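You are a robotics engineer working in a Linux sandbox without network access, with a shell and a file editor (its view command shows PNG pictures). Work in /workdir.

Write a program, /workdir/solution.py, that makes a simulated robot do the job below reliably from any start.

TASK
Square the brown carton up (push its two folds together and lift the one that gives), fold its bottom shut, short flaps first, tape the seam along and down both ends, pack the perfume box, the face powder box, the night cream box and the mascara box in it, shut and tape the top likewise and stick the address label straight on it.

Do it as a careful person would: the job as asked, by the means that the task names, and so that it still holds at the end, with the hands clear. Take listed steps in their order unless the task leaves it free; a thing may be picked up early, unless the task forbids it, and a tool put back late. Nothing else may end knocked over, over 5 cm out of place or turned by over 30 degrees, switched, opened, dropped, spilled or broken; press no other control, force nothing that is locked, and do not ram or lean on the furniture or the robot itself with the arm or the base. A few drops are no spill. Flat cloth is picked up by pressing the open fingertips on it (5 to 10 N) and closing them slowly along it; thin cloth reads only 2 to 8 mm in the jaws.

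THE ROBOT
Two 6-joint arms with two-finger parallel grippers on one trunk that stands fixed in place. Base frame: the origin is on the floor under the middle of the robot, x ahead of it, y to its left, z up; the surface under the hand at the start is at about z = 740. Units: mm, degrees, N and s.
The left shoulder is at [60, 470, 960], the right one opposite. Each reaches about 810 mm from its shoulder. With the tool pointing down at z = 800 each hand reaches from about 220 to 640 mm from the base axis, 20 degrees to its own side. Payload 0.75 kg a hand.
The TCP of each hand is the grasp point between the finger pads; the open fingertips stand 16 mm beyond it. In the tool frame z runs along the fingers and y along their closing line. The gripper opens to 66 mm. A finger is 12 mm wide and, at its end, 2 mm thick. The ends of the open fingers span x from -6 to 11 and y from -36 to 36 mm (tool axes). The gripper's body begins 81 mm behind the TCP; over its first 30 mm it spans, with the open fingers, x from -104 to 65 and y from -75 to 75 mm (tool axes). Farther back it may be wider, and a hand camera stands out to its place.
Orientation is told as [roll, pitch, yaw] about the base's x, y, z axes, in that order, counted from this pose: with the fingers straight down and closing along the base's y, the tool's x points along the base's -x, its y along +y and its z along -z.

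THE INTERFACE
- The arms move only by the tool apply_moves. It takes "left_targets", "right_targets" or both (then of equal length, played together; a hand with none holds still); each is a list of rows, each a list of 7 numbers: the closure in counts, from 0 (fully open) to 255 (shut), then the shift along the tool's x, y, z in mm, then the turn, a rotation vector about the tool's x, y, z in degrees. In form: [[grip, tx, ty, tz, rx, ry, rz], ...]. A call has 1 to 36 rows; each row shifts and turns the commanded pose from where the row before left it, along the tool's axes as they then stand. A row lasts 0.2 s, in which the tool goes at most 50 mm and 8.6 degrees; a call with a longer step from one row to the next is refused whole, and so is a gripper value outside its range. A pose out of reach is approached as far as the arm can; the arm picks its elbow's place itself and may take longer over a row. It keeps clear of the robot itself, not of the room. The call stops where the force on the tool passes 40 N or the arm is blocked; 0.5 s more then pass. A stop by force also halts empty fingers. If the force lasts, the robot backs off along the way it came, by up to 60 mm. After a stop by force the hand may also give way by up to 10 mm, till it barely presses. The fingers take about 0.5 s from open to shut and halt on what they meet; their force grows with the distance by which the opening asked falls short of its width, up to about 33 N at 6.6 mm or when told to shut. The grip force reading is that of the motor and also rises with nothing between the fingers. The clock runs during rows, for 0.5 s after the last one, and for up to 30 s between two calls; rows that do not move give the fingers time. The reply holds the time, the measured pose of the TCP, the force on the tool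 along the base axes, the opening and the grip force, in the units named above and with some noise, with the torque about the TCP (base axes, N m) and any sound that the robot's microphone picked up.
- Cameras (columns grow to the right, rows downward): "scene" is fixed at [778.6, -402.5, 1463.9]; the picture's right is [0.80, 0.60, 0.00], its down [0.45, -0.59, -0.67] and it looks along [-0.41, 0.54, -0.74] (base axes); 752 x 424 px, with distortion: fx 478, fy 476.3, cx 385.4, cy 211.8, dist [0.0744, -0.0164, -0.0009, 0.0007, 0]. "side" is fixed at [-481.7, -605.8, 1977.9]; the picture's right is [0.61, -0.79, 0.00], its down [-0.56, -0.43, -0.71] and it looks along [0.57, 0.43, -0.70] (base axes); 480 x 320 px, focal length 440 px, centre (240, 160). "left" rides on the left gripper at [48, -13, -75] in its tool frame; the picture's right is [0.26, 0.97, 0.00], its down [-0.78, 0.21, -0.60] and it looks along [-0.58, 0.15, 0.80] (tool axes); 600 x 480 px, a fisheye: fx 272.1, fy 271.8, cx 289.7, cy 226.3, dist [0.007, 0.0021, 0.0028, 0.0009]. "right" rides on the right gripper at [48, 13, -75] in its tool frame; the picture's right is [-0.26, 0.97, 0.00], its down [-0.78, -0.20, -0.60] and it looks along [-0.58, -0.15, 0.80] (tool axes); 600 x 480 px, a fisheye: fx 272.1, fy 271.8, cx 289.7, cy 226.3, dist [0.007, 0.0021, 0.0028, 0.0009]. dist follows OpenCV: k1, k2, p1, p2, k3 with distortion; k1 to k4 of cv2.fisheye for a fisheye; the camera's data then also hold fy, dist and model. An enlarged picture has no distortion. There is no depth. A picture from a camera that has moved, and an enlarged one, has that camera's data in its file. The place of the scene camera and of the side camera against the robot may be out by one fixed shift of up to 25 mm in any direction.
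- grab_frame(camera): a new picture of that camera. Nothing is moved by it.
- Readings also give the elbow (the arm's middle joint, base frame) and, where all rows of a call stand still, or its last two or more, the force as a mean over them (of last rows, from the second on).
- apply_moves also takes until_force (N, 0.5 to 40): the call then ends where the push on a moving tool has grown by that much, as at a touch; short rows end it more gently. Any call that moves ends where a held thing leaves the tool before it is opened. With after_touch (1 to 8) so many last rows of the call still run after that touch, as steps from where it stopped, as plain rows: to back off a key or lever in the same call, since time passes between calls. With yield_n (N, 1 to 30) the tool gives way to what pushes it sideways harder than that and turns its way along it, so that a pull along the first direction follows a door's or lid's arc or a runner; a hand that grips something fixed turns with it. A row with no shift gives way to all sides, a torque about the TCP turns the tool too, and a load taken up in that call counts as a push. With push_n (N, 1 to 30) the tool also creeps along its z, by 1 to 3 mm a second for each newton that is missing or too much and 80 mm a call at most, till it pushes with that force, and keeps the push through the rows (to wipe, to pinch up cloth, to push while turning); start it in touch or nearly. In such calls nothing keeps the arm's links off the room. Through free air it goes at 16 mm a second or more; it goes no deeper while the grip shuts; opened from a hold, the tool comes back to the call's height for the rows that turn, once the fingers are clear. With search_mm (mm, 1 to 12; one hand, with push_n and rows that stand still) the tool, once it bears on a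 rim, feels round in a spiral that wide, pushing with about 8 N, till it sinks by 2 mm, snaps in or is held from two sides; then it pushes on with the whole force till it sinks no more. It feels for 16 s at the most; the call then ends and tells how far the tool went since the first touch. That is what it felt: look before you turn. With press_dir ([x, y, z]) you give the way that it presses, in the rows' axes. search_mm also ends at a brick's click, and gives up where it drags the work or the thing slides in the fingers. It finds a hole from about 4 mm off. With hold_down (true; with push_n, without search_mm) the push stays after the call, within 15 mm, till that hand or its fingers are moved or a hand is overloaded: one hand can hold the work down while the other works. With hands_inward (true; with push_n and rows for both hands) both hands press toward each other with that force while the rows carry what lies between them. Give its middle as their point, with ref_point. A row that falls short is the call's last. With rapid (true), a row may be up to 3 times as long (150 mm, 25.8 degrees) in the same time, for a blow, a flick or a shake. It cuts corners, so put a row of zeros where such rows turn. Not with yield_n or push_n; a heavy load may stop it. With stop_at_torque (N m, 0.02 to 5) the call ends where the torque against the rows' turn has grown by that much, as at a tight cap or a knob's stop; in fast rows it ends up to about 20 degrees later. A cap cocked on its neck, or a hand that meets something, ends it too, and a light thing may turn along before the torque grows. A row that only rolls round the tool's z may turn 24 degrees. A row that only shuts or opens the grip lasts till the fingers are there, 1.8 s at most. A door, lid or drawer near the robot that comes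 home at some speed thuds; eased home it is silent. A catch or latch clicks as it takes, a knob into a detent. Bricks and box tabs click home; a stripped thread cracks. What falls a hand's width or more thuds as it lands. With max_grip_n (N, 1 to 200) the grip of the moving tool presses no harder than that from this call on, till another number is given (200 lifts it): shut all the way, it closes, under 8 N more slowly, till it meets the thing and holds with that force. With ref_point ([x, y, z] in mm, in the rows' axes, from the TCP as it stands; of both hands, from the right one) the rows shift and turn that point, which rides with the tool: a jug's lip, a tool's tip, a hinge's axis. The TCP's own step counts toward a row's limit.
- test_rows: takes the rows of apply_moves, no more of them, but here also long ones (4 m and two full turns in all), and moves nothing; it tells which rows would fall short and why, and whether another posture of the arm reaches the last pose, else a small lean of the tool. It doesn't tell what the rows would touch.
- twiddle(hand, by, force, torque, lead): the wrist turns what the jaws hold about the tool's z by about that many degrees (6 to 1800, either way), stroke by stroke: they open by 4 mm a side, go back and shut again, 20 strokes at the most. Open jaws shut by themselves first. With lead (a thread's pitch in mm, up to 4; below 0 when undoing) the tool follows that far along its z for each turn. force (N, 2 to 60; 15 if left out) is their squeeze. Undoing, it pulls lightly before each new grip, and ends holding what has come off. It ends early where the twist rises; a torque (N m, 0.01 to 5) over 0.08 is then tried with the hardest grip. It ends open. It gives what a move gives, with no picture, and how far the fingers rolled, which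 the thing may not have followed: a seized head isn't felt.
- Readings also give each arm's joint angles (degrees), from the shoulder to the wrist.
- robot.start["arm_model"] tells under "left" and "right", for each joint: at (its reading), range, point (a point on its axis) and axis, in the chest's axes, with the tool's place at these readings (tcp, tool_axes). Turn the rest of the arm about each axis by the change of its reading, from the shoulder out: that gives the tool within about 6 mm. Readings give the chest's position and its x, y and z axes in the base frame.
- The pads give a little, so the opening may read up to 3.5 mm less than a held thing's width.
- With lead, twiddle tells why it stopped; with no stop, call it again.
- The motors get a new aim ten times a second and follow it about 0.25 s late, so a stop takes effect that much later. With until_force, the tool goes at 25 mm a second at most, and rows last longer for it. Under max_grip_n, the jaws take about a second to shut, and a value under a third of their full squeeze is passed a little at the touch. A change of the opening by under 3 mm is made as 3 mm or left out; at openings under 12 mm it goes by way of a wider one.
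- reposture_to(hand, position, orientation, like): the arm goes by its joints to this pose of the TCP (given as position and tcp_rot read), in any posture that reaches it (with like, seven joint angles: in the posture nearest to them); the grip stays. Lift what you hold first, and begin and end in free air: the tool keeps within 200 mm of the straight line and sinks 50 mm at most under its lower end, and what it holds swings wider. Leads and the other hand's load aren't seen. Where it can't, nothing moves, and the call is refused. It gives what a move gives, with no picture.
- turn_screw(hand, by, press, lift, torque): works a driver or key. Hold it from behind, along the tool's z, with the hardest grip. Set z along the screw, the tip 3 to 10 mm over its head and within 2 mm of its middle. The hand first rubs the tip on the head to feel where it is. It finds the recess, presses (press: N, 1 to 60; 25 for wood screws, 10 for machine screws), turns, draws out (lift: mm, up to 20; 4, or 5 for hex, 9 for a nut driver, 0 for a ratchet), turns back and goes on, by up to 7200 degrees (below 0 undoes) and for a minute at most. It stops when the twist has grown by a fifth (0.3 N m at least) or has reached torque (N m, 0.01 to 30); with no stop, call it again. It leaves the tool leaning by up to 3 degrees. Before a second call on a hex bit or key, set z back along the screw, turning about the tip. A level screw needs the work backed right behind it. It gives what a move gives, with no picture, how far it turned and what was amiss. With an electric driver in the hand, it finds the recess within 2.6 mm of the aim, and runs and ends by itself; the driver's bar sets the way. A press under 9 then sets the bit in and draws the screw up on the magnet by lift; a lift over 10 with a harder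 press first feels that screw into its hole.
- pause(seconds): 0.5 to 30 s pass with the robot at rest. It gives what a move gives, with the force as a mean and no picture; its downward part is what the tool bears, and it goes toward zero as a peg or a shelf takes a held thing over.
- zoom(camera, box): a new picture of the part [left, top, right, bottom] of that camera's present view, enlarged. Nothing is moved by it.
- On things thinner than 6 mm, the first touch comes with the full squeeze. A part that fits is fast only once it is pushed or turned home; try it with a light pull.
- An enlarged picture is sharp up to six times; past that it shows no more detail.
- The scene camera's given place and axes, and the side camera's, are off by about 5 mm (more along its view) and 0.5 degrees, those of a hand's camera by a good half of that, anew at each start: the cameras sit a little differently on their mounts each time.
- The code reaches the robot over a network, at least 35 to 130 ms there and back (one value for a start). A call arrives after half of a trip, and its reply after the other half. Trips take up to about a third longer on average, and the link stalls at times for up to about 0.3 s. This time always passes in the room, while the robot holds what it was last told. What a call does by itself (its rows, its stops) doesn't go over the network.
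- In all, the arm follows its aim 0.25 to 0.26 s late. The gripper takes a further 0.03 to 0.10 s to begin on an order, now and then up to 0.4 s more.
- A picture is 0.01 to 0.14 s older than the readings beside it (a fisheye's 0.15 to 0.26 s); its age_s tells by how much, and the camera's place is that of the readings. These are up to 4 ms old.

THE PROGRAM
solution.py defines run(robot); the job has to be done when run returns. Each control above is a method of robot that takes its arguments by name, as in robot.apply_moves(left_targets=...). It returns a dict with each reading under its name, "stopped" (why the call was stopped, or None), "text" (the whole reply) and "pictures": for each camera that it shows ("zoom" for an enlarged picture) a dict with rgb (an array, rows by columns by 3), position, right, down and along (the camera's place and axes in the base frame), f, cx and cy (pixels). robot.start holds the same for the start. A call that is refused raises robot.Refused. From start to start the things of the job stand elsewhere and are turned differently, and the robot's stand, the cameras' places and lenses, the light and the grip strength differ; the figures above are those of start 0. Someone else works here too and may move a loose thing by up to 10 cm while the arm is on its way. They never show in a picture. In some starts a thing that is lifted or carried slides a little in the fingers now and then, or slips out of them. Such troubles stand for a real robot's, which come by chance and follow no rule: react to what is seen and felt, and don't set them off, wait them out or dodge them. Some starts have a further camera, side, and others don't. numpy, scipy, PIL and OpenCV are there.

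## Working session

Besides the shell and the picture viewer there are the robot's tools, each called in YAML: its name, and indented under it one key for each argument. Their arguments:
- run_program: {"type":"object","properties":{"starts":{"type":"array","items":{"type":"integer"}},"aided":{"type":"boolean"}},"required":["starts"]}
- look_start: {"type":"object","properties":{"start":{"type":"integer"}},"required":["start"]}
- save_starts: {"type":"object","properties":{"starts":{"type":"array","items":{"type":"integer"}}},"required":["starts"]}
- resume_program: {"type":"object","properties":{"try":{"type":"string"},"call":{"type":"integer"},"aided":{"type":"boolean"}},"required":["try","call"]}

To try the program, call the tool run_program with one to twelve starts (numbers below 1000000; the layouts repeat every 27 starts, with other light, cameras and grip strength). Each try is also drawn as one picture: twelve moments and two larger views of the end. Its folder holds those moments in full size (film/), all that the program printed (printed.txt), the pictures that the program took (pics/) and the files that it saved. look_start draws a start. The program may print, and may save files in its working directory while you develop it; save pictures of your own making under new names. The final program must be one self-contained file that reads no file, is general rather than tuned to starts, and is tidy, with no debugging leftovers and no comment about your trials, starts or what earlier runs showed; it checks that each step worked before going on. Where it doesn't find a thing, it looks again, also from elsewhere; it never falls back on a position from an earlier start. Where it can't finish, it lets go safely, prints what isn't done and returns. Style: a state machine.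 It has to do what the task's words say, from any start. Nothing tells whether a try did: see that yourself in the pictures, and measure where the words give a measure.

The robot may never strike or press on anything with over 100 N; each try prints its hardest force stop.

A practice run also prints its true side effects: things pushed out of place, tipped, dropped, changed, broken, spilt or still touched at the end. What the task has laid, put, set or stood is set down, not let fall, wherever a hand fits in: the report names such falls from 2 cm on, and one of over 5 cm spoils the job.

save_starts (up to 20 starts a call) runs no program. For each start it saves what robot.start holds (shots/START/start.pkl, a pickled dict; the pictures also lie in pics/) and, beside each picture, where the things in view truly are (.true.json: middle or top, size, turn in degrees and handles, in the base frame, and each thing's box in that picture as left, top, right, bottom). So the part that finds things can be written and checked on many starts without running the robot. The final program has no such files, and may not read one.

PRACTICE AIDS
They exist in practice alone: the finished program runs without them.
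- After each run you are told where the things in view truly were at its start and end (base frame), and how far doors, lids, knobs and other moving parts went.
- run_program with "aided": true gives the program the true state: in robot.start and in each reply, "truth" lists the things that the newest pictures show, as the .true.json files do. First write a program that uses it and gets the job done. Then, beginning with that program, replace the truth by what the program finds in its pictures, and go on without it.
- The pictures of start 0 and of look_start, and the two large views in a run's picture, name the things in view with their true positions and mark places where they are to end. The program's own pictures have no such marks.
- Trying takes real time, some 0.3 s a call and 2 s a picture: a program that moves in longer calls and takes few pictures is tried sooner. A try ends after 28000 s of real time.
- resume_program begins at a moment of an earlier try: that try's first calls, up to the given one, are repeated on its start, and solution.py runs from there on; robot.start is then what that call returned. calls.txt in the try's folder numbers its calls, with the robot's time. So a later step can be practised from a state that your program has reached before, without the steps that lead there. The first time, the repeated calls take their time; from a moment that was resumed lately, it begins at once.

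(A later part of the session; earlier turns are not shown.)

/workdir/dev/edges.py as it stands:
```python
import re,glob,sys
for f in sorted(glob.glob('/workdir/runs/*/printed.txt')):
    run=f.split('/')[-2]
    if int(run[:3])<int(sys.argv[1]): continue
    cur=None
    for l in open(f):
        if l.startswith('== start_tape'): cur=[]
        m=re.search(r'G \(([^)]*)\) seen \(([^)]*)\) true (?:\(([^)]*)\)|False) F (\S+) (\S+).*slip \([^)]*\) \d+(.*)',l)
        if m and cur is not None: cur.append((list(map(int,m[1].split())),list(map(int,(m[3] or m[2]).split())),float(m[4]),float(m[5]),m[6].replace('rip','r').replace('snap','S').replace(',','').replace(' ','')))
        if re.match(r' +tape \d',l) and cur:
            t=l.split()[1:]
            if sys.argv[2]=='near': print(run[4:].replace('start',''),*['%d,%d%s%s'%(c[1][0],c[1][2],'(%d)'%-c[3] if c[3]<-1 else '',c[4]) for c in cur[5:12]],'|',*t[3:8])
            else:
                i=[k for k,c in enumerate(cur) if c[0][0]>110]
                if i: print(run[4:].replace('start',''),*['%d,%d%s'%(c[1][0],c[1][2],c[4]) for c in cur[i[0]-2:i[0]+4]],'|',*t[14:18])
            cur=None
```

```bash
cd /workdir && sed -n 815,997p dev/p_6job.py
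```

```text
        start = place_of(self.carton)
        frames = [lying(start + share * (self.plan.turning - start)) @ tipping(share) for share in np.linspace(0, 1, 33)]
        along = next((x for x in (-57, -48, -39) if self.left.entries([frames[0] @ tongs(self.left, 35, x)])), -30)
        for arm in rig.arms:
            self.room.enter(arm, [[frames[0] @ tongs(arm, 22, along), *[frame @ tongs(arm, 0, along) for frame in frames[::4]]]], opening(48))
        rig.settle({arm: frames[0] @ tongs(arm, 8, along) for arm in rig.arms}, 1.5)

        def carry(steps):
            rig.play({arm: [frame @ tongs(arm, off, along) for frame, off, _ in steps] for arm in rig.arms},
                     pushes={arm: [(-arm.side * newtons * frame.R[:, 1], TIP) for frame, _, newtons in steps] for arm in rig.arms})

        carry([(frames[0], *key) for key in stepped([(8, 0), (0, 0), (0, 12)], 4)])
        print("   tongs", [frames[0].inv() @ arm.pose @ TIP for arm in rig.arms])  # DEV
        if abs(np.linalg.norm(self.left.pose @ TIP - self.right.pose @ TIP) - WIDTH - 2 * CARD) > 12:
            raise Trouble("the carton is not between the hands")
        carry([(frame, 0, 12) for frame in frames + frames[-1:]])
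        print("   tongs", [frames[-1].inv() @ arm.pose @ TIP for arm in rig.arms])  # DEV
        carry([(frames[-1], *key) for key in stepped([(0, 12), (0, 0), (22, 0)], 4)])
        self.stance = righting(0)
        self.carton = lying(self.plan.turning) @ self.stance
        self.note_flaps(0, 0, 0, 0)
        return "set_upright"

    def set_upright(self):
        """Take the carton by a top flap and stand it on its bottom."""
        rig, left = self.rig, self.left
        self.see_carton(rig.arms, ((30, 110), (45, 170, 30)))
        start, grip = place_of(self.carton @ self.stance.inv()), righting_grip(self.flaps[LEFT])
        hands = [lying(start + share * (self.plan.station - start)) @ righting(share) @ grip for share in np.linspace(0, 1, 33)]
        self.room.enter(left, [[hands[0].back(50), *hands[::4]]], opening(40))
        self.grip_flap(left, hands[0])
        rig.play({left: hands})
        self.check_flap(left)
        self.stance = Pose(ON_BOTTOM * EZ)
        self.carton = lying(self.plan.station) @ self.stance
        self.move(left, grip, push=(-2 * EZ, TIP))
        report(self, "upright")  # DEV
        self.note_flaps(*self.flaps)
        return "spread_flaps"

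    def spread_flaps(self):
        """Bend both long flaps outward, to make room for the hand, while the left hand has hold of the left one."""
        left, right = self.left, self.right
        if left.grip != SHUT:
            self.see_carton(self.rig.arms)
            self.enter(left, head_on(righting_grip(self.flaps[LEFT]), 50) + [righting_grip(SPREAD)], opening(40))
            self.grip_flap(left, self.carton @ righting_grip(self.flaps[LEFT]))
        start = self.flaps[RIGHT]
        hand = self.enter_any(right, lambda hand: from_above(hand(start, 18), 55) + [hand(angle) for angle in (start, WIDE, SPREAD)],
                              [partial(spreading, way) for way in SPREADING], SHUT)
        self.move(right, hand(start, 18), step=12)
        self.move(right, hand(start), step=4)
        self.push_flap(right, hand, RIGHT, start, SPREAD, -5.0)
        report(self, "right out")  # DEV
        self.press({left: [(righting_grip(angle), -2 * EZ) for angle in np.linspace(self.flaps[LEFT], SPREAD - 10, 18)]})
        report(self, "left out")  # DEV
        easing = np.linspace(0, 1, 10)
        self.press({left: [(righting_grip(angle), 0 * EZ) for angle in SPREAD + easing * (WIDE - SPREAD)],
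                    right: [(hand(SPREAD + t * (WIDE - SPREAD), 12 * t), 0 * EZ) for t in easing]})
        self.move(right, hand(WIDE, 12).shifted(50 * EZ), step=12)
        self.let_go(left, 30, self.carton @ righting_grip(WIDE).back(70))
        self.note_flaps(WIDE, 0, WIDE, 0)
        return "pack"

    def pack(self):
        """Put the next box into the carton."""
        name = self.sought = next((name for name in PACKING if name in self.boxes), None)
        if name is None:
            return "crease_flaps"
        box, along = self.boxes[name], PACKING[name][0]
        if not self.piles:
            self.see_carton(self.rig.arms)
        if self.plan.packing_room(box) < -3:
            self.count_stroke("there is no room to take the " + name)
            return self.fetch(box)
        foot = self.carton @ Pose((along, 0, FLOOR + max(self.piles[along], 17 - box.size[2] / 2)))
        self.take_box(self.left, box, [packing_grip(box, turn) for turn in box.turns])
        self.set_box(self.left, box.at(place_of(foot), foot.p[2]), packing_grip(box), self.carton.p[2] + 135 - foot.p[2])
        if not self.note_packed(name, self.scout.shot(self.left)):
            raise Trouble("the %s is not in the carton" % name)
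        return "pack"

    def note_packed(self, name, sight):
        """Whether the picture shows this box inside the carton; if so, it is ticked off."""
        box, inside = self.boxes[name], self.carton @ level((-85, -55), (170, 110), 4.0, 0)
        shown = sight.shows(box.colour, inside) * (sight.pick(sight.hidden, sight.project(inside)) == 0)
        print("   inside", name, round(16 * shown.sum() / box.size[0] / box.size[1], 2))  # DEV
        if 4.0 ** 2 * shown.sum() < 0.5 * box.size[0] * box.size[1]:
            return False
        self.piles[PACKING[name][0]] += box.size[2]
        del self.boxes[name], self.room.blocks[name]
        self.tick("pack the " + name)
        return True

    # ---- the label

    def see_label(self):
        """Measure where the label hangs off its feeder, which may have been moved."""
        middle = vec(*self.label[:2], LABEL_Z)
        sights = self.scout.look_round([self.right], middle, ((15, 150), (30, 100)), 230)
        place, share, _ = fit_label(sights, self.label)
        print("   label", place - self.label, round(share, 2))  # DEV
        if share < 0.4:
            sights += self.scout.look_round([self.right], middle, ((10, 150), (35, 100), (35, -150), (35, 40)), 300)
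            place, share = find_label(sights, (middle[:2] - 170, vec(340, 340)))
        if share < 0.25:
            raise Trouble("the label is not to be seen")
        self.label = place
        self.room.blocks["feeder"] = Group(feeder_blocks(place))

    def take_label(self):
        """Pinch the edge of the label that stands off the feeder, and peel it up."""
        rig, right = self.rig, self.right
        if self.holding[right]:
            return "lay_label"
        self.see_label()
        label = lying(self.label, LABEL_Z)
        ways = [(lean, *way) for way in product((0, 20, -20), (1, -1)) for lean in (18, 26)
                if right.courses([self.carton @ hand for hand in labelling(label_grip(0, *way))])]
        paths = [[*head_on(label @ label_grip(*way), 50), label @ label_grip(*way, 45)] for way in ways]
        rank = self.room.enter(right, paths, opening(24), ("feeder",))
        self.label_grip, (_, hand, lifted) = label_grip(0, *ways[rank][1:]), paths[rank]
        rig.settle({right: hand.back(25)})
        rig.move(right, hand, step=6)
        rig.set_grip({right: SHUT})
        rig.move(right, hand.shifted(10 * EZ), step=3)
        rig.move(right, lifted, step=6)
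        self.holding[right], self.room.carried[right] = "label", placed(hand.inv(), balls_of([Block(label, LABEL)]))
        return "lay_label"

    def lay_label(self):
        """Lay the label's far edge on the lid, press it on with the left hand and slide the right one out."""
        rig, left, right = self.rig, self.left, self.right
        hands = labelling(self.label_grip)
        self.enter(right, hands, None)
        rig.settle({right: self.carton @ hands[1]})
        held = right.pose @ self.label_grip.inv()
        sights = self.scout.look_round([left], held.p, ((20, 60), (25, 120)), 220)
        x, share, _ = fit(sights, lambda x: [Block(held @ Pose(x[:3], rot(x[3:])), LABEL)], np.zeros(6), (4, 4, 2, 2, 8, 10),
                          "white", (12, 6, 3), 3.0, "not white")
        print("   label in hand", x, round(share, 2))  # DEV
        if share < 0.3:
            self.holding[right] = None
            raise Trouble("the label is not in the hand")
        _, over, down, out = labelling(lying(x[[0, 1, 5]], 0).inv() @ self.label_grip)
        rig.settle({right: self.carton @ over})
        self.move(right, down, step=3)
        self.swing = self.enter_any(left, lambda swing: [on_label(-10, height, swing) for height in (60, 0)], (0, 15, 30, 45), opening(36))
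        self.dab(-10, 36)
        self.let_go(right, 6, self.carton @ out, step=4)
        return "press_label"

    def dab(self, along, width):
        """Press the label on with both left fingertips, this far apart."""
        left = self.left
        self.rig.move(left, left.goal.shifted(max(self.carton.p[2] + LID + 28 - left.goal.p[2], 0) * EZ), step=5)
        self.rig.set_grip({left: opening(width)})
        self.rig.settle({left: self.carton @ on_label(along, 12, self.swing)}, 1.5)
        self.press({left: [(on_label(along, up, self.swing), -newtons * EZ) for up, newtons in stepped([(12, 0), (0, 0), (0, 10)], 4)]})

    def press_label(self):
        for along, width in ((2, 36), (14, 36), (-12, 14), (3, 14), (18, 14)):
            self.dab(along, width)
        self.move(self.left, on_label(along, 50, self.swing), step=10)
        return "check_label"

    def check_label(self):
        goal = self.carton @ LABEL_PLACE
        self.scout.park(self.right)
        sights = self.scout.look_round([self.left], goal.p, ((15, 60), (20, 130)), 220)
        place, share, _ = fit_label(sights, place_of(goal), goal.p[2], (14, 7, 3))
        print("   label on lid", place - place_of(goal), round(share, 2)); labelrep(self, "end")  # DEV
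        if share < 0.6 or abs(place[2] - place_of(goal)[2]) > 6:
            raise Trouble("the label does not lie straight on the lid")
        self.tick("stick the label straight on it")
        return "finish"


def run(robot):
    job = Job(robot)
    while job.state != "done":
        job.advance()
    print("Not done: " + "; ".join(job.to_do) if job.to_do else "The carton is packed, taped and labelled.")
```

```bash
cd /workdir && grep -n "gun\|GUN\|TAPING\|ENDS\|LID\|label\|LABEL" dev/p_5ways.py | head -80; sed -n '/^# .*tap/,$p' dev/p_5ways.py | head -5
```

```text
9:LID = LONG_HINGE + CARD      # from the middle up to the face of the shut flaps
222:    """The right hand, open, on the right flap and out of the gun's way."""
223:    return touch((along, -59, LID), leaning(84, 58))
231:GUN_GRIP = Pose((47, 0, -11), TOOL_DOWN)      # in the gun's frame
233:GUN_LOAD = 0.33, GUN_GRIP.inv() @ vec(132, 12, 0)
234:ENDS = LENGTH / 2 + CARD + ROLLER_RADIUS      # the roller's middle as it runs on an end wall
235:TOP = LID + ROLLER_RADIUS      # and on the shut flaps
236:GUN_REACH = 550.0      # with the wrist farther out, the shoulder does not lift the gun
240:    """The hand's pose on the gun after that has shifted and turned in the fingers."""
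241:    return GUN_GRIP @ Pose().turned(x[3:], (4, 0, -11)).shifted(x[:3])
244:def gun_at(s, z, tilt, swing=2.0):
245:    """The gun in the carton's frame, its roller on the seam's line and its handle raised by the tilt.
249:    return Pose((s, 0, z), rot(np.interp(s, (-ENDS - 14, -ENDS, -55), (-swing - 3, -swing, 0)) * EZ) @ axes) @ Pose(-ROLLER)
252:def gun_rising(gun, slide):
253:    """The gun as it is rolled up over the rim of its tape, which keeps its weight off the fingers."""
254:    drawn = vec(max((gun @ (250 * EY))[0] - 465, 0), slide, 0)      # to where the arm can lift it
255:    return [(gun @ Pose().turned(-80 * t * EX, ROLL_RIM)).shifted(-t * drawn) for t in np.linspace(0, 1, 19)]
258:def gun_aloft(gun):
259:    """The gun upright and nose down, above the place where it lay."""
260:    hand = lying(place_of(gun)) @ gun_at(0, 0, 50) @ GUN_GRIP
261:    return Pose((*np.minimum((gun @ GUN_GRIP.p)[:2], (400, 350)), TABLE + 370), hand.R) @ GUN_GRIP.inv()
265:AGAINST_THE_END = [(-ENDS, LID - LEG, 80, newtons, 0) for newtons in (4, 7, 7)]
266:UP_THE_END = [(-ENDS, LID - 39, 80, 7, 2), (-ENDS, LID - 26, 80, 7, 2.5), (-ENDS, LID - 11, 80, 7, 3)]
267:ONTO_THE_LID = [(-ENDS, LID + 2, 80, 2, 3), (-ENDS + 2, LID + 20, 80, 0, 3), (-98, LID + 18, 80, 1, 1), (-94, TOP, 80, 2, -4),
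270:OVER_THE_EDGE = [(99, TOP, 22, 2, 0), (ENDS + 4, TOP, 20, 1, 0), (ENDS + 3, LID - 9, 20, 0, -1.5)]
271:CUTTING = [(ENDS, LID - LEG, 20, -2, 0), (ENDS + 2, LID - LEG + 3, 45, -2, 0), (ENDS + 8, LID - LEG + 6, 62, -2, 0),
272:           (ENDS + 40, LID - LEG + 14, 62, 0, 0)]
273:"""The roller's place along the seam and its height, the gun's tilt, and the roller's push along the seam and upward."""
274:TAPING = [(-ENDS - 14, LID + 40, 80), (-ENDS - 14, LID - LEG, 80)] + [
275:    key[:3] for key in AGAINST_THE_END + UP_THE_END + ONTO_THE_LID + ALONG_THE_SEAM + OVER_THE_EDGE + CUTTING]
312:LABEL_PLACE = Pose((0, -FLAP / 2, LID), rot(180 * EZ))      # in the carton's frame
315:def label_grip(lean, azimuth=0.0, roll=1, height=0.0):
316:    """The right hand with the label's free edge between its fingertips, in the label's frame."""
320:def labelling(grip):
321:    """The right hand as it comes down with the label in this grip, lays its far edge on and slides off it."""
322:    hands = [LABEL_PLACE @ grip.turned(-27 * EY, 9 * EX).shifted(height * EZ) for height in (60, 28, 5)]
326:def on_label(along, height, swing):
327:    """The left hand with both fingertips on the label."""
328:    return LABEL_PLACE @ touch((along, 0, height), leaning(swing, 15), EZ)
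```

```bash
cd /workdir && sed -n 226,328p dev/p_5ways.py
```

```text
def tongs(arm, off=0.0, along=-57.0):
    """A hand, half open, with both fingertips on a long wall; at this corner it stays higher than the feeder as the carton tips."""
    return touch((along, arm.side * (WIDTH / 2 + CARD + off), 33), -arm.side * EY)


GUN_GRIP = Pose((47, 0, -11), TOOL_DOWN)      # in the gun's frame
ROLLER, ROLLER_RADIUS, ROLL_RIM = vec(234.2, -32.8, 0), 12.5, vec(120, 80.5, -26)
GUN_LOAD = 0.33, GUN_GRIP.inv() @ vec(132, 12, 0)
ENDS = LENGTH / 2 + CARD + ROLLER_RADIUS      # the roller's middle as it runs on an end wall
TOP = LID + ROLLER_RADIUS      # and on the shut flaps
GUN_REACH = 550.0      # with the wrist farther out, the shoulder does not lift the gun


def slipped(x):
    """The hand's pose on the gun after that has shifted and turned in the fingers."""
    return GUN_GRIP @ Pose().turned(x[3:], (4, 0, -11)).shifted(x[:3])


def gun_at(s, z, tilt, swing=2.0):
    """The gun in the carton's frame, its roller on the seam's line and its handle raised by the tilt.

    At the near end it is swung a little, which keeps the forearm's roll off its stop."""
    axes = np.stack([-vec(cosd(tilt), 0, sind(tilt)), vec(-sind(tilt), 0, cosd(tilt)), EY], 1)
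    return Pose((s, 0, z), rot(np.interp(s, (-ENDS - 14, -ENDS, -55), (-swing - 3, -swing, 0)) * EZ) @ axes) @ Pose(-ROLLER)


def gun_rising(gun, slide):
    """The gun as it is rolled up over the rim of its tape, which keeps its weight off the fingers."""
    drawn = vec(max((gun @ (250 * EY))[0] - 465, 0), slide, 0)      # to where the arm can lift it
    return [(gun @ Pose().turned(-80 * t * EX, ROLL_RIM)).shifted(-t * drawn) for t in np.linspace(0, 1, 19)]


def gun_aloft(gun):
    """The gun upright and nose down, above the place where it lay."""
    hand = lying(place_of(gun)) @ gun_at(0, 0, 50) @ GUN_GRIP
    return Pose((*np.minimum((gun @ GUN_GRIP.p)[:2], (400, 350)), TABLE + 370), hand.R) @ GUN_GRIP.inv()


LEG = 45.0      # of tape down each end
AGAINST_THE_END = [(-ENDS, LID - LEG, 80, newtons, 0) for newtons in (4, 7, 7)]
UP_THE_END = [(-ENDS, LID - 39, 80, 7, 2), (-ENDS, LID - 26, 80, 7, 2.5), (-ENDS, LID - 11, 80, 7, 3)]
ONTO_THE_LID = [(-ENDS, LID + 2, 80, 2, 3), (-ENDS + 2, LID + 20, 80, 0, 3), (-98, LID + 18, 80, 1, 1), (-94, TOP, 80, 2, -4),
                (-82, TOP, 80, 2, -6)]
ALONG_THE_SEAM = [(s, TOP, tilt, 2, -6) for s, tilt in ((-60, 78), (-35, 74), (-10, 67), (15, 58), (40, 49), (60, 41), (78, 32), (95, 24))]
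OVER_THE_EDGE = [(99, TOP, 22, 2, 0), (ENDS + 4, TOP, 20, 1, 0), (ENDS + 3, LID - 9, 20, 0, -1.5)]
CUTTING = [(ENDS, LID - LEG, 20, -2, 0), (ENDS + 2, LID - LEG + 3, 45, -2, 0), (ENDS + 8, LID - LEG + 6, 62, -2, 0),
           (ENDS + 40, LID - LEG + 14, 62, 0, 0)]
"""The roller's place along the seam and its height, the gun's tilt, and the roller's push along the seam and upward."""
TAPING = [(-ENDS - 14, LID + 40, 80), (-ENDS - 14, LID - LEG, 80)] + [
    key[:3] for key in AGAINST_THE_END + UP_THE_END + ONTO_THE_LID + ALONG_THE_SEAM + OVER_THE_EDGE + CUTTING]


def tipping(share):
    """The carton's middle, from where it stood on its flaps to where it lies on its far end."""
    return Pose((0, 0, np.interp(share, (0, 0.25, 0.75, 1), (ON_FLAPS, 160, 160, LENGTH / 2 + CARD))),
                rot(np.interp(share, (0.15, 0.85), (0, 90)) * EY))


def righting(share):
    """The middle of the carton, now with its open end up, from where it lay on one end to where it stands."""
    return Pose((0, 0, np.interp(share, (0, 0.2, 0.6, 0.8, 1), (LENGTH / 2 + CARD, 130, 125, 75, ON_BOTTOM + 2))),
                rot(np.interp(share, (0.15, 0.85), (-90, 0)) * EY))


def righting_grip(angle=0.0, lean=45.0):
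    """The left hand on the flap by which it sets the carton on its bottom."""
    return flap_grip(LEFT, angle, -55, lean, 54) @ Pose(R=rot(180 * EZ))


def spreading(way, angle, off=0.0):
    """The right hand, shut, inside the right flap, with its fingers pointing this way."""
    return touch(on_flap(RIGHT, angle, 0, 52, -CARD - 3 - off), way)


SPREADING = [leaning(15, 42), leaning(15, 32), leaning(0, 42), leaning(25, 50)]
SPREAD, WIDE = -75.0, -37.0      # the long flaps are bent out this far, and spring back to here
FLOOR = 2 * CARD - ON_BOTTOM
PACKING = {"perfume box": (-34, 0, 14), "face powder box": (45, 14, 0), "night cream box": (45, 14, 0), "mascara box": (-34, 0, 14)}
"""Where along the seam each box's pile is; the hand's lean and its shift along the box."""


def packing_grip(box, turn=0.0):
    _, lean, shift = PACKING[box.name]
    return spun(box_grip(box, lean, shift), turn)


LABEL_PLACE = Pose((0, -FLAP / 2, LID), rot(180 * EZ))      # in the carton's frame


def label_grip(lean, azimuth=0.0, roll=1, height=0.0):
    """The right hand with the label's free edge between its fingertips, in the label's frame."""
    return touch((9, 0, height), leaning(180 + azimuth, 90 - lean), roll * rot(azimuth * EZ) @ EY)


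def labelling(grip):
    """The right hand as it comes down with the label in this grip, lays its far edge on and slides off it."""
    hands = [LABEL_PLACE @ grip.turned(-27 * EY, 9 * EX).shifted(height * EZ) for height in (60, 28, 5)]
    return hands + [hands[-1].back(50)]


def on_label(along, height, swing):
    """The left hand with both fingertips on the label."""
    return LABEL_PLACE @ touch((along, 0, height), leaning(swing, 15), EZ)
```

```bash
cd /workdir && cat dev/p_2room.py | sed -n 75,196p
```

```text
    """What the arms have to keep clear of, and ways round it."""

    def __init__(self, rig):
        self.rig = rig
        self.blocks = {"table": Block(Pose((700, 0, TABLE - 50)), (1000, 3000, 100)),
                       "deck": Block(Pose((-122, 0, 738)), (600, 3000, 200))}
        self.carried = {arm: np.zeros((0, 4)) for arm in rig.arms}
        self.leeway = 4      # by so much a hand may cut into the padding round things and into its spare reach
        self.random = np.random.default_rng(0)

    def body(self, arm, q, width=None):
        """The arm, its hand and what it carries, as balls (x, y, z, radius)."""
        pose, joints, _ = arm.chain(q)
        width = (66 if arm.grip < 200 else arm.width) if width is None else width
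        hand = np.vstack([PALM, fingers(width), self.carried[arm]])
        t = np.linspace(0, 1, 8)[:, None]
        links = np.vstack([joints[1] + (joints[2] - joints[1]) * t[4:], joints[2] + (joints[4] - joints[2]) * t])
        return np.vstack([placed(pose, hand), np.c_[links, np.full(len(links), 36.0)]])

    def gaps(self, arm, q, width=None, other=None, but=()):
        """The distance from the arm at these joint angles to each thing, and to the balls of the other arm."""
        balls = self.body(arm, q, width)
        gaps = {name: gap(block, balls) for name, block in self.blocks.items() if name not in but}
        if other is not None:
            gaps["other arm"] = (cdist(balls[:, :3], other[:, :3]) - balls[:, 3:] - other[:, 3]).min() - 8
        return gaps

    def free(self, balls, but=("table",)):
        """The least distance from these balls to a thing."""
        Room.worst = min((gap(block, balls), name) for name, block in self.blocks.items() if name not in but)[1]  # DEV
        return min(gap(block, balls) for name, block in self.blocks.items() if name not in but)

    def partner(self, arm):
        other = self.rig.right if arm is self.rig.left else self.rig.left
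        return self.body(other, other.q_goal)

    def clearance(self, arm, qs, width=None, other=None, but=()):
        return min(min(self.gaps(arm, q, width, other, but).values()) for q in qs)

    def route(self, arm, goal, width=None, margin=30.0):
        """Joint angles to pass on a free way to the goal."""
        other, start = self.partner(arm), arm.q_goal
        ends = [self.gaps(arm, q, width, other) for q in (start, goal)]
        steepest = max(abs(arm.fk(q).R[2, 2]) for q in (start, goal)) + 0.3

        def free(q):
            if arm.laden and (abs(q[4]) < STRETCHED + 1 or abs(arm.fk(q).R[2, 2]) > steepest):
                return False
            away = [np.abs(q - end).max() for end in (start, goal)]
            gaps = self.gaps(arm, q, width, other)
            wide_berth = min(gaps.values()) - 40 if len(self.carried[arm]) else gaps["other arm"]
            if abs(q[4]) < STRETCHED + 2 and wide_berth < 110 and away[0] > 15:      # a change of posture would be refused
                return False
            return all(d >= min(margin, *(e[name] - 4 + 0.4 * a for e, a in zip(ends, away))) for name, d in gaps.items())

        def joined(a, b):
            n = int(np.abs((b - a) * (1, 1, 1, 0.5, 0.5, 0.3)).sum() / 2.5) + 2
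            return all(free(a + t * (b - a)) for t in self.random.permutation(np.linspace(0, 1, n)))

        if len(self.carried[arm]):      # a straight line tilts the load least
            line = arm.follow(dense([arm.fk(start), arm.fk(goal)], 20), start)
            if line is not None and np.abs(line[-1] - goal).max() < 5 and np.abs(line[:, 4]).min() > STRETCHED and all(map(free, line)):
                return [*line[4:-2:4], goal]
        if joined(start, goal):
            return [goal]
        trees = [[start]], [[goal]]
        for attempt in range(3000):
            spread = vec(20, 25, 25, 30, 30, 30) * min(self.random.uniform(0.3, 1.6), 0.3 + attempt / 60)
            a, b = self.random.permutation([start, goal, PARK] if attempt > 100 else [start, goal])[:2]
            q = a + self.random.random() * (b - a) + spread * self.random.normal(size=6)
            q = np.clip(q, arm.limits[:, 0] + 8, arm.limits[:, 1] - 8)
            tcp = arm.fk(q).p
            if not (150 < tcp[0] < 680 and tcp[2] < 1300 and abs(q[0]) < 85 and free(q)):
                continue
            links = []
            for tree in trees:
                near = sorted(tree, key=lambda way: np.abs(way[-1] - q).sum())[:3]
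                links.append(next((way for way in near if joined(way[-1], q)), None))
            if links[0] and links[1]:
                print("   route", arm.name, attempt) if attempt > 150 else 0  # DEV
                return links[0][1:] + [q] + links[1][::-1]
            for tree, way in zip(trees, links):
                if way:
                    tree.append(way + [q])
        raise Trouble("no free way for the %s arm" % arm.name)

    def travel(self, arm, q, grip=None):
        """Take the arm to these joint angles without touching anything."""
        for tries_left in (2, 1, 0):
            try:
                for stop in self.route(arm, q, None if grip is None else 66):
                    self.rig.swing(arm, stop, grip)
                return
            except Stopped as why:
                print("travel", arm.name, why, arm.q, stop)  # DEV
                if not tries_left:
                    raise

    def choose(self, arm, paths, width=None, but=(), enough=15.0):
        """Of several paths, the first that is clear enough, or the clearest: (its number, joint angles, clearance)."""
        best = None
        for rank, ways in enumerate(paths):
            for qs in arm.courses(ways, 12 - self.leeway):
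                room = self.clearance(arm, qs, width, None, but)
                flip = (qs[0, 4] < 0) * (14 if len(self.carried[arm]) and arm.q_goal[4] > 0 else 2)
                score = min(room, enough) - 0.3 * rank - 0.004 * np.abs(qs[0] - arm.q_goal).sum() - flip
                if best is None or score > best[0]:
                    best = score, rank, qs, room
            if best and best[3] > enough - 0.3 * rank:
                break
        if best is None:
            raise Trouble("the %s arm has no posture for its way" % arm.name)
        return best[1:]

    def enter(self, arm, paths, grip, but=("carton", "table")):
        """Go to the beginning of the best of these paths; returns its number."""
        rank, qs, room = self.choose(arm, paths, None if grip is None else 66 * (1 - grip / 255), but)
        print("   enter", arm.name, rank, qs[0].round(), qs[-1].round(), round(room))  # DEV
        if room < -self.leeway:
            raise Trouble("no room for the %s hand" % arm.name)
        self.travel(arm, qs[0], grip)
        return rank
```

```bash
cd /workdir && cp -r dev /tmp/dev_bak_132 && python3 dev/edges.py 132 far 2>&1 | cut -c1-200 | head -40
```

```text
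167 90,61r 112,54 127,49 123,30 117,20r 119,4 | 75 80 38 35
167 90,60r 120,46 129,60 126,34 118,28r 118,19r | 76 86 31 31
173 91,60r 107,55 124,57 119,33 116,27r 116,24 | 72 79 35 34
173 92,60r 111,62 128,62 125,38 115,32r 114,26r | 72 86 34 33
180 98,60r 114,58 129,60 128,35 125,23r 125,18 | 74 75 34 35
180 101,61r 114,58 132,61 132,35 123,32r 123,24r | 72 78 33 32
180 98,60r 118,59 132,58 132,28 123,20r 122,18 | 72 81 32 31
180 99,61r 115,61 130,64 129,41 124,33r 124,31 | 72 83 32 33
186 89,60r 109,59 123,66 120,38 114,34 114,22r | 71 73 32 32
186 86,61r 112,48 126,53 123,31 114,16r 114,14 | 70 75 30 30
190 86,60r 110,54 129,53 126,31 116,23r 117,14 | 72 82 30 29
190 90,59r 111,53 120,61 118,37 119,23r 117,15 | 72 84 30 29
191 84,60r 106,56 117,58 114,41 112,28r 112,25r | 74 78 32 34
191 86,61r 110,49 122,54 121,35 112,24r 112,18 | 71 81 32 33
193 90,60r 106,58 118,60 117,36 115,23r 116,23 | 72 76 33 32
193 91,60r 105,58 122,63 118,36 115,33r 116,23r | 70 80 31 30
195 94,60r 114,54 128,51 128,27 119,19r 121,13 | 71 80 37 36
195 93,60r 111,55 126,60 120,46 85,60r 84,61 | 73 89 36 9
195 95,60r 112,55 128,57 127,30 119,25r 119,20 | 73 74 31 31
```

```bash
cd /workdir && grep -n "== run_tape\|== put_gun_back\|== start_tape" runs/132_start195/printed.txt; grep -n "def gunrep" -A16 dev/*.py dev/*.txt | head -30
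```

```text
137:== start_tape (call 513, 997 s)
149:== run_tape (call 548, 1027 s)
171:== put_gun_back (call 613, 1100 s)
263:== start_tape (call 1013, 1828 s)
275:== run_tape (call 1048, 1858 s)
301:== put_gun_back (call 1125, 1946 s)
325:== start_tape (call 1230, 2148 s)
337:== run_tape (call 1265, 2178 s)
359:== put_gun_back (call 1330, 2251 s)
dev/harness.py:180:def gunrep(job,key,zoom=0):
dev/harness.py-181-    T=dict(getattr(DEV,'last',{})); L=job.left; G=job.carton.inv()@L.pose@slipped(job.slip).inv(); t=trueroller(job,T)
dev/harness.py-182-    F=vec(key[3],0,key[4])-job.carton.R.T@(L.pose@job.gun_grip.inv()@ROLLER-L.goal@job.gun_grip.inv()@ROLLER)/(5.5 if key[2]>50 else 3.2,3,2.5 if key[2]>50 else 4.5)
dev/harness.py-183-    print('  G',I(key),'seen',I([*(G@ROLLER),np.degrees(np.arctan2(-G.R[2,0],-G.R[0,0]))]),'true',t is not None and I(t),'F %.1f %.1f'%(F[0],F[2]),'w',L.width,'slip',I(job.slip[[0,2,4,5]]),round(job.share*100),*heard())
dev/harness.py-184-    if zoom: szoom(job.carton@G@ROLLER,zoom)
dev/harness.py-185-def labelrep(job,tag,half=22):
dev/harness.py-186-    R=job.right; P=R.pose@vec(4,0,25) if tag not in('out','L off','end') else job.carton@LABEL_PLACE.p
dev/harness.py-187-    T={}
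dev/harness.py-188-    for c in ('scene','side'):
dev/harness.py-189-        try: T.update(szoom(P,half if c=='scene' else half*.7,c))
dev/harness.py-190-        except Exception: pass
dev/harness.py-191-    t=T.get('address label'); print('  L',tag,'w',R.width,t and ('in tool',R.pose.inv()@vec(t['centre']),'on carton',job.carton.inv()@vec(t['centre']),'yaw %.1f'%wrap(t['yaw']-place_of(job.carton)[2]),'tilt',t['tilt'],t['size'],t.get('foot_top_z')),'dev',(R.pose.p-R.goal.p).round(),R.force,*heard())
dev/harness.py-192-
dev/harness.py-193-def packrep(job,box):
dev/harness.py-194-    s=job.scout.shot(job.left); t=getattr(DEV,'last',{}).get(box.name); b,share=box.fitted([s])
dev/harness.py-195-    top=box.foot@level(-box.size[:2]*.4,box.size[:2]*.8,3.,box.size[2])
dev/harness.py-196-    print('  P',box.name,'colour %.2f'%s.shows(box.colour,top).mean(),'fit',b.place-box.place,round(share,2),t and ('true',box.pose.inv()@vec(t['centre']),t['tilt']),*heard())
```

```bash
cd /workdir && sed -n 263,301p runs/132_start195/printed.txt | tr -s ' ' | cut -c1-160; echo; sed -n 149,171p runs/132_start195/printed.txt | tr -s ' ' | cut -c1-160
```

```text
== start_tape (call 1013, 1828 s)
 G (-116 5 80 4 0) seen (-113 0 4 80) true (-112 5 4 79) F 3.0 0.4 w 19.6 slip (0 2 -4 -1) 91
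 G (-116 5 80 7 0) seen (-111 0 3 80) true (-112 5 2 79) F 5.0 1.0 w 20.1 slip (0 3 -5 1) 93 rip
 G (-116 5 80 7 0) seen (-113 0 1 79) true (-112 3 0 78) F 5.3 1.7 w 20.2 slip (0 3 -6 3) 89 snap, rip
 G (-116 11 80 7 2) seen (-115 -1 8 79) true (-113 3 7 79) F 5.4 3.3 w 20.7 slip (0 3 -6 5) 91 snap, rip
 G (-116 24 80 7 2) seen (-117 -3 22 78) true (-111 0 20 79) F 5.2 2.7 w 21.2 slip (-1 3 -7 7) 90 rip
 G (-116 39 80 7 3) seen (-117 -2 38 78) true (-111 0 35 79) F 4.7 3.6 w 21.6 slip (-1 4 -7 8) 93 rip
 G (-116 52 80 2 3) seen (-114 -7 53 79) true (-110 -3 49 80) F 1.3 2.7 w 20.6 slip (-1 4 -9 4) 88
 G (-114 70 80 0 3) seen (-102 -2 70 83) true (-100 1 65 83) F -0.6 3.3 w 19.6 slip (-1 4 -9 1) 91
 G (-98 68 80 1 1) seen (-85 2 69 82) true (-85 2 64 82) F -0.6 0.5 w 19.6 slip (-1 4 -9 0) 93
 G (-94 62 80 2 -4) seen (-82 2 65 82) true (-81 2 60 82) F -0.0 -5.0 w 19.6 slip (-1 4 -8 0) 91 rip
 G (-82 62 80 2 -6) seen (-76 -2 65 81) true (-77 -2 59 80) F 1.0 -6.9 w 19.6 slip (-2 4 -8 0) 89 rip
== run_tape (call 1048, 1858 s)
 G (-60 62 78 2 -6) seen (-56 1 65 78) true (-57 0 59 78) F 1.0 -7.0 w 19.6 slip (-2 4 -9 0) 91 rip
 G (-35 62 74 2 -6) seen (-31 1 65 75) true (-31 0 60 75) F 0.9 -7.0 w 19.6 slip (-2 4 -9 0) 91 rip
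 G (-10 62 67 2 -6) seen (-12 0 65 67) true (-11 1 60 67) F 1.1 -6.8 w 19.6 slip (-2 4 -9 0) 89 rip, rip
 G (15 62 58 2 -6) seen (15 1 65 58) true (15 2 59 58) F 1.1 -6.8 w 19.6 slip (-2 4 -9 0) 83 rip
 G (40 62 49 2 -6) seen (40 1 63 49) true (37 1 60 49) F 0.4 -6.2 w 19.6 slip (-2 4 -9 0) 93 rip, rip
 G (60 62 41 2 -6) seen (61 1 63 42) true (58 0 61 41) F 0.1 -6.0 w 19.6 slip (-2 4 -8 1) 93 rip
 G (78 62 32 2 -6) seen (79 2 61 33) true (75 2 60 32) F -0.2 -5.7 w 19.7 slip (-2 4 -8 0) 91 rip
 G (95 62 24 2 -6) seen (96 1 61 25) true (93 0 60 25) F -0.4 -5.5 w 19.7 slip (-2 4 -8 1) 93 rip
 G (99 62 22 2 0) seen (112 -2 58 25) true (111 -1 55 25) F -1.6 -0.1 w 19.6 slip (-1 3 -9 -1) 74
 G (120 62 20 1 0) seen (134 11 52 25) true (126 -1 60 21) F -1.1 -0.5 w 19.6 slip (-1 1 -4 -4) 71
 G (120 41 20 0 -2) seen (128 -9 37 22) true (120 -10 46 18) F -2.5 -1.8 w 19.6 slip (0 1 -7 -4) 73
 G (116 39 20 -7 -2) seen (89 -8 53 14) true (85 -11 60 12) F 1.2 -5.1 w 19.6 slip (0 1 -7 -3) 78 rip
 G (116 32 20 -7 -2) seen (88 -7 54 14) true (84 -7 61 11) F 1.2 -6.5 w 19.6 slip (0 4 -8 -2) 82
 G (116 25 20 -7 -2) seen (87 -5 56 12) true (83 -7 59 10) F 1.2 -7.9 w 19.6 slip (0 2 -8 -1) 91 rip
 G (116 18 20 -7 -2) seen (85 -5 61 9) true (84 -6 59 9) F 1.1 -9.6 w 20.1 slip (1 2 -10 3) 91
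 G (116 11 20 -7 -2) seen (81 -4 64 5) true (79 -3 59 6) F 2.3 -10.1 w 21.8 slip (0 4 -12 8) 84
 G (116 4 20 -7 -2) seen (81 -2 63 4) true (78 -1 58 4) F 1.9 -10.2 w 23.0 slip (1 4 -12 11) 91
 G (116 -3 20 -7 -2) seen (79 0 66 1) true (76 -2 59 2) F 1.9 -10.5 w 23.5 slip (1 4 -11 14) 85
 G (116 -10 20 -7 -2) seen (77 1 66 -2) true (75 -1 59 0) F 2.4 -10.8 w 24.1 slip (1 4 -11 15) 88
 G (116 -17 20 -7 -2) seen (77 1 66 -3) true (74 -2 58 -2) F 2.3 -11.3 w 24.8 slip (2 4 -11 17) 84
 G (116 5 20 -2 0) seen (87 6 67 0) true (85 3 59 1) F 3.2 -4.5 w 25.0 slip (2 4 -11 17) 86
 G (118 8 45 -2 0) seen (69 4 66 24) true (68 2 60 24) F 4.9 -5.8 w 25.0 slip (2 3 -11 17) 92 rip
 G (124 11 62 -2 0) seen (59 2 65 39) true (60 -1 60 39) F 3.1 -11.9 w 25.3 slip (3 3 -9 17) 87
 G (156 19 62 0 0) seen (98 -2 65 43) true (101 -3 60 44) F 3.3 -9.7 w 25.3 slip (3 3 -9 17) 90 rip
 heard Counter({'rip': 19, 'heard': 18, 'snap': 1})
== put_gun_back (call 1125, 1946 s)

== run_tape (call 548, 1027 s)
 G (-60 62 78 2 -6) seen (-54 5 65 79) true (-48 9 61 80) F 1.0 -6.7 w 19.0 slip (0 4 -8 1) 89 rip
 G (-35 62 74 2 -6) seen (-33 6 64 75) true (-27 10 60 76) F 1.1 -6.7 w 19.2 slip (0 4 -6 1) 91 rip
 G (-10 62 67 2 -6) seen (-10 7 64 67) true (-6 11 61 68) F 1.1 -6.4 w 19.2 slip (0 4 -4 1) 91 rip
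 G (15 62 58 2 -6) seen (13 6 63 58) true (14 9 60 58) F 1.4 -6.0 w 19.4 slip (0 4 -2 1) 90 rip
 G (40 62 49 2 -6) seen (40 5 61 49) true (40 7 61 48) F 0.8 -5.7 w 19.6 slip (0 4 -1 1) 91 rip
 G (60 62 41 2 -6) seen (60 3 61 41) true (60 6 60 40) F 0.4 -5.4 w 19.6 slip (0 3 0 1) 92 rip
 G (78 62 32 2 -6) seen (76 2 61 32) true (76 5 61 31) F 0.5 -5.2 w 19.7 slip (0 3 0 2) 89 rip
 G (95 62 24 2 -6) seen (93 1 61 24) true (94 2 60 23) F 0.7 -5.0 w 19.9 slip (0 4 0 3) 89 rip
 G (99 62 22 2 0) seen (113 4 59 24) true (114 6 54 24) F -1.1 -0.8 w 19.0 slip (0 4 0 1) 92
 G (120 62 20 1 0) seen (125 -2 55 22) true (128 0 51 23) F -0.2 0.7 w 19.0 slip (0 4 0 0) 94
 G (120 41 20 0 -2) seen (125 -1 32 22) true (128 0 27 23) F -1.6 -0.5 w 19.0 slip (0 4 0 0) 91
 G (116 39 20 -7 -2) seen (116 1 26 22) true (119 1 19 23) F -5.9 -0.6 w 19.7 slip (0 4 1 -1) 87 rip
 G (116 32 20 -7 -2) seen (116 2 23 22) true (121 4 13 24) F -6.2 -1.3 w 20.1 slip (0 4 2 -3) 89
 G (116 25 20 -7 -2) seen (116 2 17 21) true (120 4 8 23) F -6.6 -0.9 w 20.2 slip (0 4 2 -3) 91 rip
 G (116 18 20 -7 -2) seen (116 0 11 21) true (120 1 4 23) F -6.7 -1.3 w 20.4 slip (0 4 2 -4) 90
 G (116 11 20 -7 -2) seen (117 -1 0 22) true (120 0 -6 23) F -6.9 -0.5 w 20.6 slip (0 4 2 -5) 84
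 G (116 5 20 -2 0) seen (117 -1 -1 22) true (120 1 -7 23) F -1.9 0.4 w 20.6 slip (1 4 2 -5) 92
 G (118 8 45 -2 0) seen (118 -2 -2 45) true (120 -2 -6 45) F -0.5 1.2 w 20.6 slip (1 4 2 -5) 94
 G (124 11 62 -2 0) seen (125 -4 2 62) true (126 -1 -1 62) F -1.0 1.9 w 20.6 slip (1 4 1 -6) 94
 G (156 19 62 0 0) seen (161 -4 15 63) true (162 -3 12 63) F -0.1 0.1 w 20.2 slip (1 4 0 -5) 93
 heard Counter({'heard': 14, 'rip': 13, 'snap': 1})
== put_gun_back (call 613, 1100 s)
```

```bash
cd /workdir && ls runs/132_start195/ && ls runs/132_start195/pics | awk -F_ '$1>1100 && $1<1150' | tr '\n' ' '; sed -n 1066,1085p runs/132_start195/calls.txt | cut -c1-100; cat dev/pv.py; sed -n 1,60p dev/ol.py
```

```text
calls.txt
film
film.png
pics
printed.txt
shots.pkl
snap_087.job
snap_087.key
snap_088.job
snap_088.key
snap_1003.job
snap_1003.key
snap_1013.job
snap_1013.key
snap_1048.job
snap_1048.key
snap_107.job
snap_107.key
snap_1125.job
snap_1125.key
snap_1136.job
snap_1136.key
snap_1161.job
snap_1161.key
snap_1164.job
snap_1164.key
snap_1185.job
snap_1185.key
snap_1204.job
snap_1204.key
snap_1220.job
snap_1220.key
snap_1230.job
snap_1230.key
snap_1265.job
snap_1265.key
snap_128.job
snap_128.key
snap_1330.job
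snap_1330.key
snap_1341.job
snap_1341.key
snap_1366.job
snap_1366.key
snap_1388.job
snap_1388.key
snap_139.job
snap_139.key
snap_1421.job
snap_1421.key
snap_143.job
snap_143.key
snap_1449.job
snap_1449.key
snap_1466.job
snap_1466.key
snap_1467.job
snap_1467.key
snap_155.job
snap_155.key
snap_173.job
snap_173.key
snap_193.job
snap_193.key
snap_211.job
snap_211.key
snap_232.job
snap_232.key
snap_233.job
snap_233.key
snap_248.job
snap_248.key
snap_264.job
snap_264.key
snap_280.job
snap_280.key
snap_291.job
snap_291.key
snap_302.job
snap_302.key
snap_311.job
snap_311.key
snap_328.job
snap_328.key
snap_344.job
snap_344.key
snap_381.job
snap_381.key
snap_409.job
snap_409.key
snap_432.job
snap_432.key
snap_442.job
snap_442.key
snap_467.job
snap_467.key
snap_488.job
snap_488.key
snap_504.job
snap_504.key
snap_513.job
snap_513.key
snap_548.job
snap_548.key
snap_613.job
snap_613.key
snap_624.job
snap_624.key
snap_649.job
snap_649.key
snap_671.job
snap_671.key
snap_710.job
snap_710.key
snap_731.job
snap_731.key
snap_770.job
snap_770.key
snap_788.job
snap_788.key
snap_810.job
snap_810.key
snap_830.job
snap_830.key
snap_831.job
snap_831.key
snap_866.job
snap_866.key
snap_894.job
snap_894.key
snap_920.job
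snap_920.key
snap_931.job
snap_931.key
snap_961.job
snap_961.key
snap_987.job
snap_987.key
solution.py
1101_left.json 1101_left.png 1104_left.json 1104_left.png 1111_left.json 1111_left.png 1114_left.json 1114_left.png 1117_left.json 1117_left.png 1120_left.json 1120_left.png 1123_left.json 1123_left.png 1127_left.json 1127_left.png 1130_left.json 1130_left.png 1133_left.json 1133_left.png 1136_left.json 1136_left.png 1139_left.json 1139_left.png 1142_left.json 1142_left.png 1145_left.json 1145_left.png 1148_left.json 1148_left.png 1066 1880.4 s grab_frame
1067 1882.6 s apply_moves
1068 1883.7 s pause
1069 1883.9 s grab_frame
1070 1886.0 s apply_moves
1071 1887.1 s pause
1072 1887.3 s grab_frame
1073 1889.2 s apply_moves
1074 1890.3 s pause
1075 1890.5 s grab_frame
1076 1892.0 s apply_moves
1077 1893.1 s pause
1078 1893.2 s grab_frame
1079 1896.1 s apply_moves
1080 1897.3 s pause
1081 1897.4 s grab_frame
1082 1900.2 s apply_moves
1083 1901.3 s pause
1084 1901.5 s grab_frame
1085 1903.6 s apply_moves
"""pv.py run from to [cols scale every]: sheet of the program's pictures"""
import sys,glob,cv2,json,numpy as np
run,a,b=sys.argv[1],int(sys.argv[2]),int(sys.argv[3]); cols,k,ev=(list(map(float,sys.argv[4:]))+[5,.45,1][len(sys.argv)-4:]); cols=int(cols)
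t={int(l.split()[0]):l.split()[1] for l in open('/workdir/runs/%s/calls.txt'%run) if l[0].isdigit()}
F=sorted((int(f.split('/')[-1].split('_')[0]),f) for f in glob.glob('/workdir/runs/%s/pics/*.png'%run)); ims=[]
for n,f in [x for x in F if a<=x[0]<=b][::int(ev)]:
    im=cv2.resize(cv2.imread(f),(int(600*k),int(480*k)),interpolation=cv2.INTER_AREA); p=json.load(open(f[:-3]+'json'))['position']
    cv2.putText(im,'%d %s %d,%d,%d'%(n,f.split('_')[-1][0],*p),(3,14),0,.45,(0,255,255),1); ims.append(im)
ims+=[0*ims[0]]*(-len(ims)%cols); cv2.imwrite('/workdir/v/a.png',np.vstack([np.hstack(ims[i:i+cols]) for i in range(0,len(ims),cols)]))
"""offline: exec this, then S,A=shots('073_start12')"""
import pickle,sys,glob,time,json
exec(open('/workdir/dev/core.py').read())
for f in sorted(glob.glob('/workdir/dev/p_*.py')): exec(open(f).read())
np.set_printoptions(precision=1,suppress=True,linewidth=200)
def shots(run,state=None,n=None):
    d=pickle.load(open('/workdir/runs/%s/shots.pkl'%run,'rb')); st=pickle.load(open('/workdir/shots/%d/start.pkl'%(int(run.split('start')[1])%27),'rb'))
    A={k:Arm(k,d['start'] if 'arm_model' in d['start'] else st) for k in('left','right')}; S=[]
    for a,o in zip(A.values(),d['offs']): a.offset,a.skew=o
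    for v in d['shots']:
        if (state and v['state']!=state) or (n and v['n'] not in n): continue
        a=A[v['arm']]; a.q=v['q']; a.reading=Pose(*v['reading']); a.table_tone=v['tone']; a.width=v['width']; rgb=cv2.imdecode(v['png'],1); x=Sight(dict(v['meta'],rgb=rgb),a); x.v=v; x.raw=rgb; x.T=v['truth']; x.tool=a.pose; S.append(x)
    return S,A
def alltruth(S):
    T={}
    for s in S: T.update(s.T)
    return T
def overlay(s,blocks,m=None,k=1.5):
    im=cv2.resize(s.raw[...,::-1],None,fx=k,fy=k,interpolation=cv2.INTER_CUBIC); a,b,t,_=s.rim(blocks,3); c=corners(blocks)
    for p in s.project(c[a]+t*(c[b]-c[a])): cv2.circle(im,tuple(np.int32((p+.5)*k-.5)),1,(255,255,0),-1)
    if m is not None:
        for p in m.pixels: cv2.circle(im,tuple(np.int32((p+.5)*k-.5)),1,(0,255,0),-1)
    cv2.putText(im,str(s.v['n']),(3,14),0,.5,(0,255,255),1)
    return im
def ortho(v,F,u0,u1,v0,v1,S=3,step=20):
    u,w=np.meshgrid(np.arange(u0*S,u1*S)/S,np.arange(v1*S,v0*S,-1)/S)
    im=v.pick(v.raw,v.project(F@np.stack([u,w,0*u],-1)))[...,::-1].copy()
    for a in range(u0,u1,step): cv2.line(im,((a-u0)*S,0),((a-u0)*S,9999),(255,255,0),1); cv2.putText(im,str(a),((a-u0)*S,14),0,.35,(255,255,255))
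    for a in range(v0,v1,step): cv2.line(im,(0,(v1-a)*S),(9999,(v1-a)*S),(255,255,0),1); cv2.putText(im,str(a),(4,(v1-a)*S),0,.35,(255,255,255))
    return im
def sheet(ims,cols,name='/workdir/v/a.png'):
    h,w=max(i.shape[0] for i in ims),max(i.shape[1] for i in ims); ims=[np.pad(i,((0,h-i.shape[0]),(0,w-i.shape[1]),(0,0))) for i in ims]; ims+=[0*ims[0]]*(-len(ims)%cols)
    cv2.imwrite(name,np.vstack([np.hstack(ims[i:i+cols]) for i in range(0,len(ims),cols)]))
```

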